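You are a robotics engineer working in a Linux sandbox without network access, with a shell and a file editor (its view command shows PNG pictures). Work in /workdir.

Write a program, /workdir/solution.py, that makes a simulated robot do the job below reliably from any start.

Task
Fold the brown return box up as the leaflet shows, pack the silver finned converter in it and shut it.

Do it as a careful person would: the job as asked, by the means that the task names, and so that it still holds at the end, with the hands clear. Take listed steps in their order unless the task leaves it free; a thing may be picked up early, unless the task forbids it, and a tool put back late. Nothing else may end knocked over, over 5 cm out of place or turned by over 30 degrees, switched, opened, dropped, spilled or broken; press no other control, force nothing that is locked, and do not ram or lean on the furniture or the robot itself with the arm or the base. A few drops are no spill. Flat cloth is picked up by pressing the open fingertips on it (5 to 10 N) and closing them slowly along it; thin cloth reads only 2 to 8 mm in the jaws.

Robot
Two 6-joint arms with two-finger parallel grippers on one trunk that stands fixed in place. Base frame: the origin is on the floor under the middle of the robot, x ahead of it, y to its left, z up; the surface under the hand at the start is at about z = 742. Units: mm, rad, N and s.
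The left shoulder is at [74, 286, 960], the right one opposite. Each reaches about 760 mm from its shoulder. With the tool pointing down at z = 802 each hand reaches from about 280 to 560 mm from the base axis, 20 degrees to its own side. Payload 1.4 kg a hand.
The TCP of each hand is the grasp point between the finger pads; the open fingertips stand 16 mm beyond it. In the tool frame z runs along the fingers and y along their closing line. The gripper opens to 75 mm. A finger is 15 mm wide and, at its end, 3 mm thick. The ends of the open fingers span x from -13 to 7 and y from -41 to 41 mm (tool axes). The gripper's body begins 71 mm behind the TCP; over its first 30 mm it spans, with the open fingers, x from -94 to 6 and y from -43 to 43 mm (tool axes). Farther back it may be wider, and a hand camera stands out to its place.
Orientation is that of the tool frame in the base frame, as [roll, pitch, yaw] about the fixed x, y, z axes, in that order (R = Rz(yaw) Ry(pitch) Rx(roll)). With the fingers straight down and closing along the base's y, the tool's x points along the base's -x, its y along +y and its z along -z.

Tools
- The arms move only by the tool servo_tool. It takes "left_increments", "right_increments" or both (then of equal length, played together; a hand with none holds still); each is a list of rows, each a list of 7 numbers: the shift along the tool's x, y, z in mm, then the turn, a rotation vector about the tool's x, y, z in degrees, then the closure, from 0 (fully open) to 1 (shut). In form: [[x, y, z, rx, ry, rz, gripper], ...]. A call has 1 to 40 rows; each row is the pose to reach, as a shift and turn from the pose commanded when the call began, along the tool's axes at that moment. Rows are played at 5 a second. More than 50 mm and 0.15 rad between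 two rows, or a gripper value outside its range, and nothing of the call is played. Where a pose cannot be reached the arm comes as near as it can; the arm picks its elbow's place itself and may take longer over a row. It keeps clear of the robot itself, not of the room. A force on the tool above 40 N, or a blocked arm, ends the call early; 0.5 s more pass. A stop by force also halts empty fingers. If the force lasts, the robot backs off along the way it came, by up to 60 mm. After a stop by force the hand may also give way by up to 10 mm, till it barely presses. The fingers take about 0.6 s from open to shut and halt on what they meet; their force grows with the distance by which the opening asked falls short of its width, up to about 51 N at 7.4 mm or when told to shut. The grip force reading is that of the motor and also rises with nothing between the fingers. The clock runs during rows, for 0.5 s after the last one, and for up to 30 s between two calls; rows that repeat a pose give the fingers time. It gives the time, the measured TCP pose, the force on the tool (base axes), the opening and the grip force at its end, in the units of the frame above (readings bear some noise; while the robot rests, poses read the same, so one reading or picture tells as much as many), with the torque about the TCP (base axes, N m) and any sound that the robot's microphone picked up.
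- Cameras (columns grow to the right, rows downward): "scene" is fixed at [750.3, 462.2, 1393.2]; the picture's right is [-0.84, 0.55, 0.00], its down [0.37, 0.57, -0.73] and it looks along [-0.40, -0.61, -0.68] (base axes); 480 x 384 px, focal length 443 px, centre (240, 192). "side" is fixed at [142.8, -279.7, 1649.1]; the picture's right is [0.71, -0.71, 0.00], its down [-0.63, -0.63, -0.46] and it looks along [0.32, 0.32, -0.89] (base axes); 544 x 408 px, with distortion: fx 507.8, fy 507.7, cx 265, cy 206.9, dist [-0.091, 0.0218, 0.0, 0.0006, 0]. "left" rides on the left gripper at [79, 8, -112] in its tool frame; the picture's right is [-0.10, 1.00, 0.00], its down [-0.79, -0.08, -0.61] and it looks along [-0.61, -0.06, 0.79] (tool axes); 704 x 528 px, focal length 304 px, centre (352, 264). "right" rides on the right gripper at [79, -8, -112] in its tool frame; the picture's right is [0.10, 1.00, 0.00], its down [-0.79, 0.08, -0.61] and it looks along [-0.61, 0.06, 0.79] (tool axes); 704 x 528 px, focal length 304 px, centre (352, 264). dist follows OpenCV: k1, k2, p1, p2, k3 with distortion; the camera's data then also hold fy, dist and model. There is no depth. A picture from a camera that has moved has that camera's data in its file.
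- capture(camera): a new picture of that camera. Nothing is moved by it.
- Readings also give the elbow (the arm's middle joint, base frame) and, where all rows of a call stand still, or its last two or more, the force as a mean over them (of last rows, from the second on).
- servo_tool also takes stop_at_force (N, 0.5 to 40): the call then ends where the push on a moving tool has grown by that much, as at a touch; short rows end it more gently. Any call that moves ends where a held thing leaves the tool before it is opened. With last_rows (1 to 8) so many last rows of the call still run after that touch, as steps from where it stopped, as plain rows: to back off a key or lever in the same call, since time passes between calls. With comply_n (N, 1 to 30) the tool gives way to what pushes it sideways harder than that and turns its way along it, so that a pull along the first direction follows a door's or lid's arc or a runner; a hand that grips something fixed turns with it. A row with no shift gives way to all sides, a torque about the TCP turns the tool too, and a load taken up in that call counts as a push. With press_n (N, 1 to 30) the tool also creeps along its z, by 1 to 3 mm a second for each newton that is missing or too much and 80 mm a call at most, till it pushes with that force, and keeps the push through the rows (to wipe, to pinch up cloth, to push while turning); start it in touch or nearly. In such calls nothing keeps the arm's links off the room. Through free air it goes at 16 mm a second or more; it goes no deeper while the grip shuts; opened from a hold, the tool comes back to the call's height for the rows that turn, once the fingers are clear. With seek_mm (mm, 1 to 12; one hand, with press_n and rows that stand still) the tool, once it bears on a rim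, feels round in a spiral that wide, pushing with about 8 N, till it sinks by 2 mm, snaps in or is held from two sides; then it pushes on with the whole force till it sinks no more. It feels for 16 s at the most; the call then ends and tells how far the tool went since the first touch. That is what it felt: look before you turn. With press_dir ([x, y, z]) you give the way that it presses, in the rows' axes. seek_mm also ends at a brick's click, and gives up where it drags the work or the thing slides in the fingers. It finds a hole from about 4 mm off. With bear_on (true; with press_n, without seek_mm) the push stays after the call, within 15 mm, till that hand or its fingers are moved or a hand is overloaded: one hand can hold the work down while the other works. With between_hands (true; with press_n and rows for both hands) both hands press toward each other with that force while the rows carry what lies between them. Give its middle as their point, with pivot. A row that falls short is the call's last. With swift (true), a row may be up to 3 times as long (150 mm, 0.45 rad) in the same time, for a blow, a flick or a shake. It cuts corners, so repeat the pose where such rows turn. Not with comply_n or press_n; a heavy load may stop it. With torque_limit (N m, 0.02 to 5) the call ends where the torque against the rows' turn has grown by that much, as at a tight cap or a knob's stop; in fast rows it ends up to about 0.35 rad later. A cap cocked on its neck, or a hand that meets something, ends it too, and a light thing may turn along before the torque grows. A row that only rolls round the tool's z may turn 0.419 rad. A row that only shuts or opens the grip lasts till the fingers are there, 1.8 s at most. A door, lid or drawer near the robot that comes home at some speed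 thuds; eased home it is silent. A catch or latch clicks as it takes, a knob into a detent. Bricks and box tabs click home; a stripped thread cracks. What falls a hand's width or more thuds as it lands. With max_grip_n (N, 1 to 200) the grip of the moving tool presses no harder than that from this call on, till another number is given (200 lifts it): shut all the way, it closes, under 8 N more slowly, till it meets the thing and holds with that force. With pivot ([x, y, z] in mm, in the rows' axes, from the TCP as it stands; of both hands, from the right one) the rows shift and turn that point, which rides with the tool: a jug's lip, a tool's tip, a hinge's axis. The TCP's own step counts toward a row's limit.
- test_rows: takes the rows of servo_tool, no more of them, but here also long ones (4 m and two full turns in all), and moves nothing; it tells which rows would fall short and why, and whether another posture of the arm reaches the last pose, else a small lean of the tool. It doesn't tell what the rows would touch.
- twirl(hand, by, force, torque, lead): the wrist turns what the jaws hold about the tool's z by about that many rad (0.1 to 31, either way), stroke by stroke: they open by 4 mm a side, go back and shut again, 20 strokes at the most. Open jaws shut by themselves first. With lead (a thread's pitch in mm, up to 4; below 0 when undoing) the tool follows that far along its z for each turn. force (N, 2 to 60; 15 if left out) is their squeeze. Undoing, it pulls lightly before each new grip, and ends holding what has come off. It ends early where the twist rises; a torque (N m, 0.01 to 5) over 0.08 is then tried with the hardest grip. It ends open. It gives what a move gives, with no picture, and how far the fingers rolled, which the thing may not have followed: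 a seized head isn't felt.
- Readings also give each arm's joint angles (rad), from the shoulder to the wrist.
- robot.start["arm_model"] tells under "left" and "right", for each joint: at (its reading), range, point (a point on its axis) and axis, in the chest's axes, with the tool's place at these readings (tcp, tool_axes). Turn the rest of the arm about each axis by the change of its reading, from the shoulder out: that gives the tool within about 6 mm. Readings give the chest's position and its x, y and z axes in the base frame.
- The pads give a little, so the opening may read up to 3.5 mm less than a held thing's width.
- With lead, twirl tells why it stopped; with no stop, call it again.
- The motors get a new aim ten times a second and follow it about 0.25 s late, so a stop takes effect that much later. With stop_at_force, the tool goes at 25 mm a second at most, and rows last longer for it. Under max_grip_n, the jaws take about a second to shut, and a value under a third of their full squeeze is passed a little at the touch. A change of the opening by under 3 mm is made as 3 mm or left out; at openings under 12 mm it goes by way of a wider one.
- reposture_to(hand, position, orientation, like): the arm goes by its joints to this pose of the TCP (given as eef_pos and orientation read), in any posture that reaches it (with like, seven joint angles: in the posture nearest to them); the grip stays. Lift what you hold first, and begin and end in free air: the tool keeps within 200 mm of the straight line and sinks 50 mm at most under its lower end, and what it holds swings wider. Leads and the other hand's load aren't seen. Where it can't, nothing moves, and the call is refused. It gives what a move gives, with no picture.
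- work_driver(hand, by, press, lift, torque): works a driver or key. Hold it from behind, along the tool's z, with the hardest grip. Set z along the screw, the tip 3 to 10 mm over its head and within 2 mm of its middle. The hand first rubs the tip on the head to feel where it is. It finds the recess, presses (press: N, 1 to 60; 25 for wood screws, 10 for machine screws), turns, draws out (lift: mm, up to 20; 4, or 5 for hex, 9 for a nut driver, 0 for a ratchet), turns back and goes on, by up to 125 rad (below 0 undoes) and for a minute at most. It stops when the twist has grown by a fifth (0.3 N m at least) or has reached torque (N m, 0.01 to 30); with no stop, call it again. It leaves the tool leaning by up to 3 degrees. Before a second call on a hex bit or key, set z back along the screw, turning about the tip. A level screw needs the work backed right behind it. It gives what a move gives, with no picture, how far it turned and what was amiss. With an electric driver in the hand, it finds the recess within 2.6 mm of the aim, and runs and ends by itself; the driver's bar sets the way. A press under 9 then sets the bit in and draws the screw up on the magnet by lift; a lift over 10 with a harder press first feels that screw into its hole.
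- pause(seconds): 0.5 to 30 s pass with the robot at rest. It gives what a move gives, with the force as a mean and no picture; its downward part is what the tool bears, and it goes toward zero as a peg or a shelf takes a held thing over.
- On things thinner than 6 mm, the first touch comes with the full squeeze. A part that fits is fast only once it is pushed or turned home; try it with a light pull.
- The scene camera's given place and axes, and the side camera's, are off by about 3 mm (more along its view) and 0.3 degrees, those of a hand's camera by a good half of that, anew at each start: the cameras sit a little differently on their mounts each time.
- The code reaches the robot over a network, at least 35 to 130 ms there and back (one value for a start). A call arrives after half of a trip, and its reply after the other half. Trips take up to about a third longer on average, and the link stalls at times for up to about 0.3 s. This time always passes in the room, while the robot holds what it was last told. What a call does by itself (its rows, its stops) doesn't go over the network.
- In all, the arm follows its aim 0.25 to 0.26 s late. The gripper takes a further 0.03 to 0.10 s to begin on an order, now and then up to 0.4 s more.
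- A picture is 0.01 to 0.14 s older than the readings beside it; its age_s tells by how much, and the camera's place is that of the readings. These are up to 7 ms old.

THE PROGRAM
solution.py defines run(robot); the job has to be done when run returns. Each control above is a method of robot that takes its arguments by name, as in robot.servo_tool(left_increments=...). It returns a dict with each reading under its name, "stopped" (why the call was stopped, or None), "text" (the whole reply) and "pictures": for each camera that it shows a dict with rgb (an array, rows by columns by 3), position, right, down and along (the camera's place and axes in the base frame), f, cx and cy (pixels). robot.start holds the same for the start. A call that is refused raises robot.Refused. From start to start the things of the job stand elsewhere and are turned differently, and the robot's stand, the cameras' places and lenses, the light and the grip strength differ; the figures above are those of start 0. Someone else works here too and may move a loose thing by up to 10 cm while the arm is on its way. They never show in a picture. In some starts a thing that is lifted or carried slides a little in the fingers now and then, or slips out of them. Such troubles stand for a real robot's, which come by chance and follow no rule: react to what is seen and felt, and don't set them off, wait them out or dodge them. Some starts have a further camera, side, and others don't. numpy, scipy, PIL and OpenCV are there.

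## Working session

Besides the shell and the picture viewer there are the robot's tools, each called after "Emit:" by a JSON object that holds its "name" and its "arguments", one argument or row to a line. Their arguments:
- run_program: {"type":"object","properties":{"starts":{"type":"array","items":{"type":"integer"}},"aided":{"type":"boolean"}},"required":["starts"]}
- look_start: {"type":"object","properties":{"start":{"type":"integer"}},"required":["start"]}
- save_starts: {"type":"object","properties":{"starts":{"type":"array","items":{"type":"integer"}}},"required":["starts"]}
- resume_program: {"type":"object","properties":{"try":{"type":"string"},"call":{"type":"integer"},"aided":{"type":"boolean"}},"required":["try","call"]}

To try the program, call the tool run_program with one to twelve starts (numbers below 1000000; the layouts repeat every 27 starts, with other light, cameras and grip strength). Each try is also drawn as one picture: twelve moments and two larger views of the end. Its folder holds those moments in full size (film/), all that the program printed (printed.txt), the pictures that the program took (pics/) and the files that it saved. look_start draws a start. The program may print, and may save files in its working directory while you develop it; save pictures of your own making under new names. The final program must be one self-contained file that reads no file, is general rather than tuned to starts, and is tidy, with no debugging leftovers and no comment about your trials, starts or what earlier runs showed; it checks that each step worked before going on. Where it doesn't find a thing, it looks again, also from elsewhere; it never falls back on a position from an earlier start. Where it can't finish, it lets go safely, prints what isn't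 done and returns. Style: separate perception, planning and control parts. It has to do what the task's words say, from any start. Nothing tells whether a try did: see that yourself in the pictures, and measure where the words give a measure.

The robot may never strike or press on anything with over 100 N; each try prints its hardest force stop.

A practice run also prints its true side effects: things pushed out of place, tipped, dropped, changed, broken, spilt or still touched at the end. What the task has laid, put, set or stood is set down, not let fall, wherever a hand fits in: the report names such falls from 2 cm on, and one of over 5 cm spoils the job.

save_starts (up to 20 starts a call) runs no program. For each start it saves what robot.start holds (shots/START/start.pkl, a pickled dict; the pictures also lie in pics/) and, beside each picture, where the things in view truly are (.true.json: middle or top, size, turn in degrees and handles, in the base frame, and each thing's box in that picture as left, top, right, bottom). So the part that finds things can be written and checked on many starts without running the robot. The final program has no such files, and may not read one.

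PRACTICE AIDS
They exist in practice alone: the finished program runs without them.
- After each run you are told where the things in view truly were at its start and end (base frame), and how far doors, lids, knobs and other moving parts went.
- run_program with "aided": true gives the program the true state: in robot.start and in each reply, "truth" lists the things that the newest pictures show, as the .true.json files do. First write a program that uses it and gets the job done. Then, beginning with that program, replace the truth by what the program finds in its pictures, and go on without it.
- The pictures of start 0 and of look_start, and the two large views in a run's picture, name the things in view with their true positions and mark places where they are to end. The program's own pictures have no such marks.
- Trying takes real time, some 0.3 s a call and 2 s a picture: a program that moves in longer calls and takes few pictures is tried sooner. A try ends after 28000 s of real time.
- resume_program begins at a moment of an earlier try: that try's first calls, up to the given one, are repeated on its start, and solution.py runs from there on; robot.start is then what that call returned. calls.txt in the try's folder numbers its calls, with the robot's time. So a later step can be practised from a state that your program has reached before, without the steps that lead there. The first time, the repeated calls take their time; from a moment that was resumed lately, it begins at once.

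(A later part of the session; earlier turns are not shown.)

View /workdir/v/a.png

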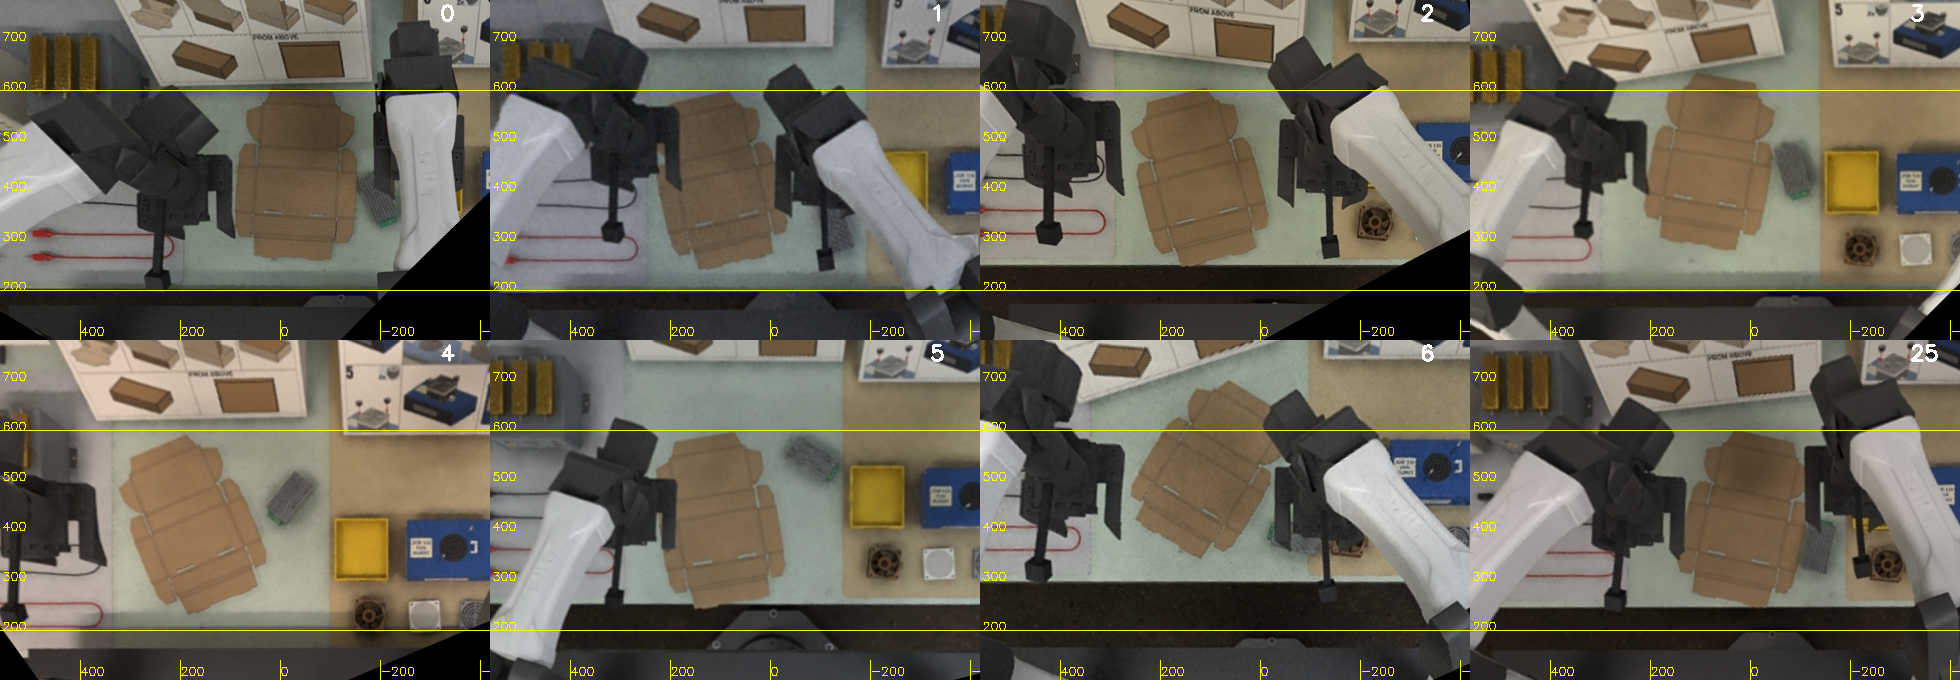

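```bash
cd /workdir; ls; ls dev runs
```

```text
dev
pics
runs
shots
solution.py
start0
v
dev:
all.py
arm.py
base.py
cal.py
cal0.pkl
cal1.pkl
cal15.pkl
calib1.py
calib2.py
calib3.py
clear.py
e1.py
e2.py
e3.py
e4.py
e5.py
e6.py
e7.py
e8.py
fake.py
geo.py
kin.py
main.py
mk.sh
model.py
mont.py
ortho.npy
rig.py
track.py
trueposes.json
views.pkl
views2.pkl

runs:
003_start0
004_start0
005_start0
005_start1
005_start15
006_start1
007_start1
008_start1
009_start1
010_start1
011_start1
012_start1
013_start1
014_start1
015_start1
016_start1
017_start1
018_start1
019_start1
020_start1
021_start1
```

```bash
cd /workdir/dev; cat base.py model.py rig.py e8.py main.py
```

```text
import numpy as np, cv2, pickle, time
from scipy.spatial.transform import Rotation as Rot
np.set_printoptions(precision=2, suppress=True, linewidth=200)

def pose(R, p):
    T = np.eye(4); T[:3, :3] = R; T[:3, 3] = p
    return T
def rx(a): return Rot.from_euler('x', a, degrees=True).as_matrix()
def ry(a): return Rot.from_euler('y', a, degrees=True).as_matrix()
def rz(a): return Rot.from_euler('z', a, degrees=True).as_matrix()
DOWN = np.diag([-1., 1., -1.])
def read_pose(r, h):
    return pose(Rot.from_euler('xyz', r[h + '_orientation']).as_matrix(), r[h + '_eef_pos'])
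def interp(A, B, step=30., turn=0.1):
    w = Rot.from_matrix(A[:3, :3].T @ B[:3, :3]).as_rotvec()
    n = max(1, int(np.ceil(max(np.linalg.norm(B[:3, 3] - A[:3, 3]) / step, np.linalg.norm(w) / turn))))
    return [pose(A[:3, :3] @ Rot.from_rotvec(w * k / n).as_matrix(), A[:3, 3] + (B[:3, 3] - A[:3, 3]) * k / n) for k in range(1, n + 1)]

class Bot:
    def __init__(s, robot):
        s.r = robot; s.last = robot.start
        s.cmd = {h: read_pose(robot.start, h) for h in ('left', 'right')}
        s.grip = {h: 1 - robot.start[h + '_opening'] / 75. for h in ('left', 'right')}
        s.log = []
        s.chain = {h: Chain(robot.start, h) for h in ('left', 'right')}
        s.q = {h: np.array(robot.start[h + '_joint angles'])[Chain.JOINTS] for h in ('left', 'right')}
    def rows(s, h, poses, grips):
        inv = np.linalg.inv(s.cmd[h]); out = []
        for T, g in zip(poses, grips):
            D = inv @ T
            out.append([*map(float, D[:3, 3]), *map(float, np.degrees(Rot.from_matrix(D[:3, :3]).as_rotvec())), float(np.clip(g, 0, 1))])
        return out
    def play(s, paths, grips=None, **kw):
        n = max(len(p) for p in paths.values())
        paths = {h: list(p) + [p[-1]] * (n - len(p)) for h, p in paths.items()}
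        G = {}
        for h in paths:
            q = s.q[h]
            for k, T in enumerate(paths[h]):
                q, e = s.chain[h].ik(T, q, 0.01)
                if e > 0.5: raise RuntimeError('unreachable %s row %d of %d err %.1f q %s p %s' % (h, k, n, e, q, T[:3, 3]))
        for h in paths:
            g = (grips or {}).get(h, s.grip[h])
            G[h] = [g] * n if np.isscalar(g) else list(g) + [g[-1]] * (n - len(g))
        for i in range(0, n, 40):
            args = {h + '_increments': s.rows(h, paths[h][i:i + 40], G[h][i:i + 40]) for h in paths}
            s.last = s.r.servo_tool(**args, **kw)
            for h in paths:
                s.cmd[h] = paths[h][i:i + 40][-1]; s.grip[h] = G[h][i:i + 40][-1]
            s.log.append(dict(kind='move', cmd={h: T.copy() for h, T in s.cmd.items()}, r={k: v for k, v in s.last.items() if k != 'pictures'}))
            for h in paths: s.q[h] = np.array(s.last[h + '_joint angles'])[Chain.JOINTS]
            for l in s.last['text'].split('\n'):
                if not l.startswith(('time_s', 'left_', 'right_', 'chest', 'left joints', 'right joints')): print('  NOTE', l)
            if s.last['stopped']:
                print('STOPPED', s.last['stopped'])
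                for h in paths: s.cmd[h] = read_pose(s.last, h)
                break
        return s.last
    def go(s, step=30., turn=0.1, grips=None, **targets):
        return s.play({h: interp(s.cmd[h], T, step, turn) for h, T in targets.items()}, grips)
    def show(s, h, tag=''):
        M = read_pose(s.last, h); D = np.linalg.inv(s.cmd[h]) @ M
        print(tag, h, 't=%.1f' % s.last['time_s'], 'pos', M[:3, 3], 'lag', M[:3, 3] - s.cmd[h][:3, 3], 'rot', np.degrees(Rot.from_matrix(D[:3, :3]).as_rotvec()), 'F', s.last[h + '_force'], 'open', s.last[h + '_opening'])
    def snap(s, cam):
        r = s.r.capture(camera=cam)
        s.log.append(dict(kind='pic', cam=cam, cmd={h: T.copy() for h, T in s.cmd.items()}, r=r, last={k: v for k, v in s.last.items() if k != 'pictures'}))
        return r
    def save(s, name='log.pkl'):
        pickle.dump(dict(start=s.r.start, log=s.log), open(name, 'wb'))

def tool(az, tilt, roll=0.):
    return rz(az) @ ry(-tilt) @ rz(roll) @ DOWN

def path_ok(b, h, path, margin=0.05, q=None):
    q = b.q[h] if q is None else q
    for T in path:
        q, e = b.chain[h].ik(T, q, margin)
        if e > 0.5: return False
    return True
def truth_of(r):
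    return {t['name'].replace('brown return box', '').strip() or 'box': t for t in r['truth']}
# Box frame: origin under the middle of the base panel, u (x) from the front wall to the back wall, v (y) to the left.
THICK = 3.0
def mirrored(half):
    return half + [(u, -v) for u, v in half[::-1]]
def flipped(outline):
    return [(u, -v) for u, v in outline[::-1]]
SIDE = [(45.7, 81.5), (45.7, 119.5), (-45.7, 119.5), (-45.7, 81.5)]
FRONT_EAR = [(-45.7, 84.5), (-45.7, 117.5), (-74.0, 117.5), (-94.0, 107.5), (-94.0, 84.5)]
BACK_EAR = [(91.5, 84.5), (91.5, 107.5), (71.3, 117.5), (45.7, 117.5), (45.7, 84.5)]
WING = [(168.7, 77.0), (157.3, 107.0), (127.0, 107.0), (113.9, 100.6), (104.7, 94.3), (98.6, 88.3), (95.2, 83.3), (93.5, 77.0)]
# name: parent, point on the crease, direction of the crease (folding up is positive), outline
PANELS = {
    'base': (None, (0, 0), (1, 0), mirrored([(49, 81.5), (-49, 81.5)])),
    'left side': ('base', (0, 81.5), (1, 0), SIDE),
    'right side': ('base', (0, -81.5), (-1, 0), flipped(SIDE)),
    'left front ear': ('left side', (-45.7, 0), (0, 1), FRONT_EAR),
    'right front ear': ('right side', (-45.7, 0), (0, 1), flipped(FRONT_EAR)),
    'left back ear': ('left side', (45.7, 0), (0, -1), BACK_EAR),
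    'right back ear': ('right side', (45.7, 0), (0, -1), flipped(BACK_EAR)),
    'front wall': ('base', (-49, 0), (0, 1), mirrored([(-49, 81.5), (-54, 83), (-87, 83)])),
    'wall top': ('front wall', (-87, 0), (0, 1), mirrored([(-87, 78.5), (-94, 78.5)])),
    'inner wall': ('wall top', (-94, 0), (0, 1), mirrored([(-94, 78.5), (-129, 75.6), (-129, 62), (-132, 60), (-132, 29), (-129, 27)])),
    'back wall': ('base', (49, 0), (0, -1), mirrored([(87, 81.5), (49, 81.5)])),
    'lid': ('back wall', (87, 0), (0, -1), mirrored([(175.5, 78), (168.7, 78), (168.7, 77), (93.5, 77), (93.5, 78), (87, 78)])),
    'left lid wing': ('lid', (0, 77), (1, 0), WING),
    'right lid wing': ('lid', (0, -77), (-1, 0), flipped(WING)),
    'lid flap': ('lid', (175, 0), (0, -1), mirrored([(205, 60.5), (175, 72.5)])),
}
SLOT = [(-39.7, 26.6), (-44, 26.6), (-44, 62.6), (-39.7, 62.6)]
SLOTS = [SLOT, flipped(SLOT)]
NAMES = list(PANELS)

def panel_frames(angles):
    out = {}
    for name, (parent, at, axis, _) in PANELS.items():
        T = np.eye(4)
        if parent:
            R = rodrigues((*axis, 0), np.radians(angles.get(name, 0.0)))
            p = np.array([*at, THICK / 2])
            T[:3, :3], T[:3, 3] = R, p - R @ p
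            T = out[parent] @ T
        out[name] = T
    return out

def apply(T, P):
    return np.asarray(P, float) @ T[:3, :3].T + T[:3, 3]

def outline_samples(step=3.0):
    """Points along every cut edge of the card, on both faces: panel index, point, outward normal, edge id."""
    rows = []; eid = 0
    for i, name in enumerate(NAMES):
        for poly in [PANELS[name][3]] + (SLOTS if name == 'base' else []):
            poly = np.array(poly, float)
            for a, b in zip(poly, np.roll(poly, -1, 0)):
                L = np.linalg.norm(b - a); t = (b - a) / L; eid += 1
                n = max(1, int((L - 2) / step))
                if L < 2.5: continue
                for s in (np.arange(n) + 0.5) / n * (L - 2) + 1:
                    for z in (0, THICK):
                        rows.append([i, *(a + t * s), z, t[1], -t[0], 0, t[0], t[1], 0, eid])
    return np.array(rows)
HANDS = ('left', 'right')
HAND = {1: 'left', -1: 'right'}
STIFF = np.array([80, 80, 80, 10, 10, 10.]); DRAG = np.array([.5, .8, .6, .1, .07, .06]); FLEX = 0.06
class Aim:
    """The fingertips' pose T and opening, and the force F (base axes) that the tool point `at` is to put on the work."""
    def __init__(s, T, opening=None, F=(0, 0, 0), at=(0, 0, 0)):
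        s.T, s.opening, s.F, s.at = T, opening, np.array(F, float), np.array(at, float)
    def point(s): return apply(s.T, s.at)
def spot(B, p, R, opening=None, F=(0, 0, 0), finger=0, x=0.):
    at = np.array([x, finger * (opening or 0) / 2, 0.])
    return Aim(B @ pose(R, np.array(p, float) - R @ at), opening, B[:3, :3] @ F, at)
def between(A, B, step, turn):
    P = interp(A.T, B.T, step, turn); n = len(P)
    return [Aim(T, A.opening + (B.opening - A.opening) * (k + 1) / n, A.F + (B.F - A.F) * (k + 1) / n, B.at) for k, T in enumerate(P)]
CHECK = None
class Rig:
    def __init__(s, robot, start=None):
        s.robot = robot; s.last = robot.start; s.start = start = start or robot.start
        s.model = {h: ArmModel(start, h) for h in HANDS}
        s.log = []; s.calls = 0; s.truth = {}
        s.qc = {h: s.joints(h) for h in HANDS}; s.qd = dict(s.qc)
        s.cmd = {h: read_pose(robot.start, h) for h in HANDS}
        s.now = {h: Aim(s.tip(h), 75.0) for h in HANDS}
    def joints(s, h):
        return s.model[h].chain.ik(read_pose(s.last, h), np.array(s.last[h + '_joint angles'])[Chain.JOINTS], -0.1)[0]
    def tip(s, h):
        q = s.joints(h)
        return s.model[h].tip(q - FLEX * (s.qc[h] - q))
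    def point(s, h): return apply(s.tip(h), s.now[h].at)
    def push(s, h):
        q = s.joints(h); _, P, A = s.model[h].chain.frames(q)
        J = np.cross(A, s.point(h) - P) / 1000
        return np.linalg.lstsq(J / DRAG[:, None], STIFF * (s.qc[h] - q) / DRAG, rcond=None)[0]
    def plan(s, h, path):
        q = s.qd[h]; out = []; m = s.model[h]
        for k, a in enumerate(path):
            q, e = m.solve(a.T, q)
            if e > 0.5: raise RuntimeError('unreachable %s row %d of %d err %.1f q %s p %s' % (h, k, len(path), e, q, a.T[:3, 3]))
            _, P, A = m.chain.frames(q)
            tau = np.cross(A, a.point() - P) @ a.F / 1000
            out.append((q, np.clip(q + (1 + FLEX) * tau / STIFF, m.chain.lo + 0.005, m.chain.hi - 0.005), a))
        return out
    def play(s, paths, **kw):
        n = max(len(p) for p in paths.values()); Q = {}
        for h, path in paths.items():
            Q[h] = s.plan(h, path); Q[h] += Q[h][-1:] * (n - len(path))
        if CHECK: CHECK(s, Q)
        fine = {h: [] for h in Q}; prev = {h: s.qc[h] for h in Q}
        for k in range(n):
            gaps = [pose_gap(s.model[h].chain.fk(Q[h][k][1]), s.model[h].chain.fk(prev[h])) for h in Q]
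            m = int(max(max(np.linalg.norm(d[:3]) / 42, np.linalg.norm(d[3:]) / 0.13) for d in gaps)) + 1
            for h in Q:
                qd, q, a = Q[h][k]
                fine[h] += [(qd, prev[h] + (q - prev[h]) * (j + 1) / m, a) for j in range(m)]; prev[h] = q
        Q = fine; n = len(Q[h])
        for i in range(0, n, 40):
            args = {}
            for h in paths:
                rows = []
                for qd, q, a in Q[h][i:i + 40]:
                    T = s.model[h].chain.fk(q); D = inv(s.cmd[h]) @ T
                    rows.append([*map(float, D[:3, 3]), *map(float, np.degrees(rotvec(D[:3, :3]))), float(np.clip(1 - a.opening / 75, 0, 1))])
                args[h + '_increments'] = rows; s.cmd[h], s.qc[h], s.qd[h], s.now[h] = T, q, qd, a
            s.last = s.robot.servo_tool(**args, **kw); s.note()
            if 'out of reach' in s.last['text'] or (s.last['stopped'] and 'stop_at_force' not in kw): raise RuntimeError('call cut short')
            if s.last['stopped']:
                print('STOPPED', s.last['stopped'])
                for h in paths: s.cmd[h] = read_pose(s.last, h); s.qd[h] = s.qc[h] = s.joints(h); s.now[h] = Aim(s.tip(h), s.now[h].opening)
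                break
        return s.last
    def state(s): return dict(cmd=dict(s.cmd), qc=dict(s.qc), qd=dict(s.qd), now={h: dict(vars(a)) for h, a in s.now.items()})
    def note(s):
        s.calls += 1
        s.log.append(dict(kind='move', r={k: v for k, v in s.last.items() if k != 'pictures'}, **s.state()))
        if 'truth' in s.last: s.truth.update(truth_of(s.last))
        for l in s.last['text'].split('\n'):
            if not l.startswith(('time_s', 'left_', 'right_', 'chest', 'left joints', 'right joints', 'stops so far', 'stopped in')): print('  NOTE', l)
    def go(s, step=30., turn=0.12, hold=0, options={}, **targets):
        paths = {}
        for h, Ts in targets.items():
            A = s.now[h]; A = Aim(s.model[h].tip(s.qd[h]), A.opening, A.F, A.at); paths[h] = []
            for T in (Ts if isinstance(Ts, list) else [Ts]):
                T = Aim(T.T, A.opening if T.opening is None else T.opening, T.F, T.at)
                paths[h] += between(A, T, step, turn); A = T
            paths[h] += [A] * hold
        return s.play(paths, **options)
    def move(s, h, aims, step=30., hold=0, **kw): return s.go(step=step, hold=hold, **{h: aims}, **kw)
    def insist(s, h, aim, axes=None, tries=3, within=1.2):
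        """Bring the tool point to the aim against whatever resists, along the given axes."""
        extra = np.zeros(3); P = np.eye(3) if axes is None else np.array(axes).T @ np.array(axes)
        for _ in range(tries):
            e = P @ (aim.point() - s.point(h))
            if np.linalg.norm(e) < within: return True
            extra += e
            s.move(h, Aim(shift(extra) @ aim.T, aim.opening, aim.F, aim.at), 3, 1)
        return np.linalg.norm(P @ (aim.point() - s.point(h))) < 2 * within
    def pause(s, t): s.last = s.robot.pause(seconds=t); s.note()
    def snap(s, cam):
        r = s.robot.capture(camera=cam); s.seen = r; s.calls += 1
        if 'truth' in r: s.truth.update(truth_of(r))
        s.log.append(dict(kind='pic', cam=cam, r=r, truth=dict(s.truth), last={k: v for k, v in s.last.items() if k != 'pictures'}, **s.state()))
        return r['pictures'][cam]
    def save(s): pickle.dump(dict(start=s.start, log=s.log, model={h: (m.x, m.tip_in_camera) for h, m in s.model.items()}), open('log.pkl', 'wb'))
    def show(s, h, tag, B):
        t = s.truth
        ang = {''.join(w[0] for w in k.split()): v['now'] for k, v in t.items() if 'now' in v}
        old = getattr(s, 'shown', {}); new = {k: v for k, v in ang.items() if abs(v - old.get(k, 0)) > 0.9}; s.shown = {**old, **new}
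        bx = t.get('box'); where = '%d %d %d %d' % (*bx['centre'][:2], bx['yaw'] + 90, bx['tilt']) if bx else ''
        same = where == getattr(s, 'where', None); s.where = where
        f = lambda v: ' '.join('%.1f' % x for x in v)
        print('%s %s %s F %s |%s| %s' % (tag, h[0], f(apply(inv(B), s.point(h))), f(B[:3, :3].T @ s.push(h)), ' '.join('%s=%.0f' % kv for kv in new.items()), '' if same else where))
START, FROM = 1, None
def cs(a): return np.cos(np.radians(a)), np.sin(np.radians(a))
def park(g, s, z=130):
    return spot(g.B, (-10, s * 215, z), tool(-s * 65, 20, 0))
def rise(g, h, dz, opening=None):
    a = g.now[h]
    return Aim(shift([0, 0, dz]) @ a.T, opening)
def angle(g, name, default):
    return g.truth[name]['now'] if name in g.truth and not FAKE else default
def locate(g):
    if FAKE: return
    t = truth_of(g.last)
    pairs = [((0, 0), t['box']['centre'][:2])] if 'box' in t else []
    pairs += [(p, t[k]['pivot'][:2]) for k, p in (('left side', (0, 81.5)), ('right side', (0, -81.5)), ('front wall', (-49, 0)), ('back wall', (49, 0))) if k in t]
    if len(pairs) < 3: print('not located'); return
    a, b = (np.array([complex(*p[i]) for p in pairs]) for i in (0, 1))
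    w = np.angle(((b - b.mean()) * (a - a.mean()).conj()).sum()); c = b.mean() - a.mean() * np.exp(1j * w)
    g.B = box_pose([c.real, c.imag, w])
def hold(g, s, u, v, force, az=82, tilt=36, opening=45, high=70):
    h = HAND[s]; R = tool(-s * az, tilt, 0); at = lambda z, f=0: spot(g.B, (u, v, z), R, opening, (0, 0, -f), x=7)
    g.move(h, [at(high), at(14)], hold=1)
    g.move(h, [at(3), at(3, force / 2), at(3, force)], 5, 1); g.show(h, 'hold', g.B); locate(g)
def ease(g, h):
    a = g.now[h]; return [Aim(a.T, None, a.F / 2, a.at), Aim(a.T, None, a.F * 0, a.at)]
def unhold(g, s):
    h = HAND[s]; g.move(h, ease(g, h) + [rise(g, h, 70), park(g, s)])
class Stroke:
    """Aims for a finger pad that folds a flat panel up about the crease through `at`; `out` is the heading from crease to edge."""
    def __init__(s, g, h, at, out, width, effort, yaw, lean=0, opening=30):
        s.g, s.h, s.r, s.T, s.opening = g, h, width, effort, opening
        s.C = g.B @ pose(rz(out), [*at, 0]); s.R = rx(lean) @ rz(yaw - out) @ DOWN; s.finger = np.sign(s.R[0, 1])
        s.x = 0 if not lean else (7 if s.R[2, 0] < 0 else -5)
    def aim(s, d, z, fd=0, fz=0, tilt=4): return spot(s.C, (d, 0, z), ry(tilt) @ s.R, s.opening, (fd, 0, fz), s.finger, s.x)
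    def prise(s, top=36):
        g, h, r, at = s.g, s.h, s.r, s.aim; N = 4 * s.T
        g.move(h, [at(r + 10, 70), at(r + 9, 14)], hold=1)
        g.move(h, at(r + 7, 1, 0, -3), 5, 1)
        g.move(h, [at(r, 0, -2, -3), at(r - 1, 0, -0.4 * N, -3), at(r - 2, 0, -0.7 * N, -4), at(r - 3, 0, -N, -4)], 3, 1); g.show(h, 'push', g.B)
        def arc(a, N):
            c, n = cs(a); ft = min(a / 14, 1.3) * s.T
            return at((r - 2) * c, r * n, -N * c - ft * n, -N * n + ft * c + 1.5)
        g.move(h, [arc(a, 0.86 * N) for a in range(0, top + 1, 3)], 5, 1); g.show(h, 'lift', g.B)
        g.move(h, [arc(top, 0.4 * N), at(r - 2, r / 2), at(r + 10, r / 2 - 3)], 6)
    def along(s, a, tilt, load=1., depth=8):
        c, n = cs(a); T = s.T * load; N = T / np.tan(np.radians(np.clip(a + tilt, 16, 90)))
        ec, en = cs(max(a, 90 - tilt))
        return s.aim(s.r * c + 1.5 * n - depth * ec, max(1.5 + s.r * n - 1.5 * c - depth * en, 0.5), -N * c - T * n, -N * n + T * c, tilt)
    def sweep(s, top, tilt, start=12, end_tilt=None):
        g, h, r = s.g, s.h, s.r; t = lambda a: tilt if end_tilt is None else np.interp(a, [60, 130], [tilt, end_tilt])
        g.move(h, [s.aim(r + 9, 3, tilt=tilt), s.aim(r + 4, 1, 0, -2, tilt)], 6, 1); g.show(h, 'seat', g.B)
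        g.move(h, [s.along(start, tilt, 0.4)] + [s.along(a, t(a)) for a in (*range(start, 48, 4), *range(48, top, 10), top)], 10, 2); g.show(h, 'top', g.B)
    def leave(s, top, tilt):
        s.g.move(s.h, [s.along(top - 15, tilt, 0), s.along(min(top - 30, 100), tilt, 0), s.aim(10, s.r + 5, tilt=tilt), s.aim(18, 75, tilt=tilt)], 12); s.g.show(s.h, 'off', s.g.B)
def side(g, s):
    k = Stroke(g, HAND[s], (0, s * 81.5), s * 90, 38, 3.5, 0)
    k.prise(); k.sweep(148, 30); k.leave(140, 30)
def ear(g, s, e, gap=2):
    h = HAND[s]; B = g.B; th0 = angle(g, h + ' side', 68)
    def at(a, z=19, f=1.5, lift=0, r=39):
        th = np.interp(a, [-10, 15, 70, 130], [th0, th0 + 8, th0 + 6, th0]); c, n = cs(a); ct, st = cs(th)
        rr = np.interp(a, [0, 60, 135], [r, r - 2, 30]); lean = np.interp(a, [20, 70, 130], [32, 16, 4]); z = np.interp(a, [20, 70], [14, 19])
        du, dn = rr * c + 8 * n, rr * n - 6 * c
        v = 81.5 + z * ct / st - dn / st
        R = rx(-s * lean) @ tool(s * np.interp(a, [40, 120], [25 * (e < 0), 0]), 0, 0)
        return spot(B, (e * (45.7 + du), s * (v + 0.5 * lift), z + lift), R, np.interp(a, [10, 70], [12, 55]), (-e * f * n, -s * f * c, 0), -s)
    g.move(h, [at(-18, lift=55, f=0), at(-18, f=0)], hold=1); g.show(h, 'down', B)
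    g.move(h, [at(a) for a in range(-10, 51, 10)], 8); g.show(h, 'ear', B)
    g.move(h, [at(a) for a in range(60, 131, 10)], 8, 1); g.show(h, 'ear', B)
    shut = lambda o, z=18: spot(B, (e * 24, s * 80, z), DOWN, o)
    g.move(h, [shut(40), shut(20), shut(gap)], 8, 3); g.show(h, 'pinch %.1f' % g.last[h + '_opening'], B)
    g.move(h, [shut(35), shut(45, 75)], 12); g.show(h, 'off', B)
def slide(g, h, goal, u=0, f=15, az=-60, opening=70):
    at = lambda B, z, f=0, side=(0, 0): spot(B, (u, 0, z), tool(az, 0, 0), opening, B[:3, :3].T @ (*side, -f))
    g.move(h, [at(g.B, 70), at(g.B, 14)], hold=1); g.move(h, [at(g.B, 3), at(g.B, 3, f / 2), at(g.B, 3, f)], 5, 1); g.show(h, 'press', g.B)
    B = box_pose(goal); d = (at(B, 3).point() - at(g.B, 3).point())[:2]; pull = 0.42 * f * d / max(np.linalg.norm(d), 5)
    g.move(h, [at(g.B, 3, f, pull / 2), at(g.B, 3, f, pull), at(B, 3, f, pull)], 5, 2, turn=0.04); g.show(h, 'drag', B)
    g.move(h, [at(B, 3, f)], 5, 2); g.show(h, 'drag', B)
    g.move(h, [at(B, 3, f / 2), at(B, 3, 0), rise(g, h, 70), park(g, 1 if h == 'left' else -1)]); locate(g)
    if FAKE: g.B = B
def drag(g):
    g.go(left=park(g, 1), right=park(g, -1)); g.snap('scene'); g.snap('side')
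    slide(g, 'left', [362, 92, 0])
def left_side(g):
    hold(g, -1, 0, -42, 22); side(g, 1); g.move('left', park(g, 1)); unhold(g, -1)
def right_side(g):
    hold(g, 1, 0, 42, 22); side(g, -1)
def ears(g):
    ear(g, -1, -1); ear(g, -1, 1); g.move('right', park(g, -1)); unhold(g, 1)
    hold(g, -1, 0, -42, 15, opening=15); ear(g, 1, -1); ear(g, 1, 1); g.move('left', park(g, 1)); unhold(g, -1)
def prefold(g):
    hold(g, -1, -43, -55, 24, opening=35, az=88)
    k = Stroke(g, 'left', (-91, 52), 180, 41, 5, -90, lean=35)
    k.prise(); k.sweep(125, 4); k.leave(115, 4)
STAGES = [drag, left_side, right_side, ears, prefold]
FAKE = False
def run(robot):
    stages = list(STAGES)
    if FROM:
        S = pickle.load(open('/workdir/runs/%s/state_%s.pkl' % FROM, 'rb'))
        g = Rig(robot, S['start']); g.calls = S['calls']; g.truth = S['truth']
        for h in HANDS: g.model[h].x, g.model[h].tip_in_camera = S['model'][h]
        g.cmd, g.qc, g.qd = S['cmd'], S['qc'], S['qd']; g.now = {h: Aim(**a) for h, a in S['now'].items()}
        g.B = S['B']; stages = stages[[f.__name__ for f in stages].index(FROM[1]) + 1:]
    else:
        g = Rig(robot); c = CAL[START]; g.B = box_pose(c['box'])
        for h in HANDS: g.model[h].x, g.model[h].tip_in_camera = map(np.array, c[h])
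    try:
        for f in stages:
            f(g); print('==', f.__name__, 'call', g.calls, 't=%.0f' % g.last['time_s'])
            pickle.dump(dict(start=g.start, calls=g.calls, truth=g.truth, B=g.B, model={h: (m.x, m.tip_in_camera) for h, m in g.model.items()}, **g.state()), open('state_%s.pkl' % f.__name__, 'wb'))
    finally:
        g.save()
```

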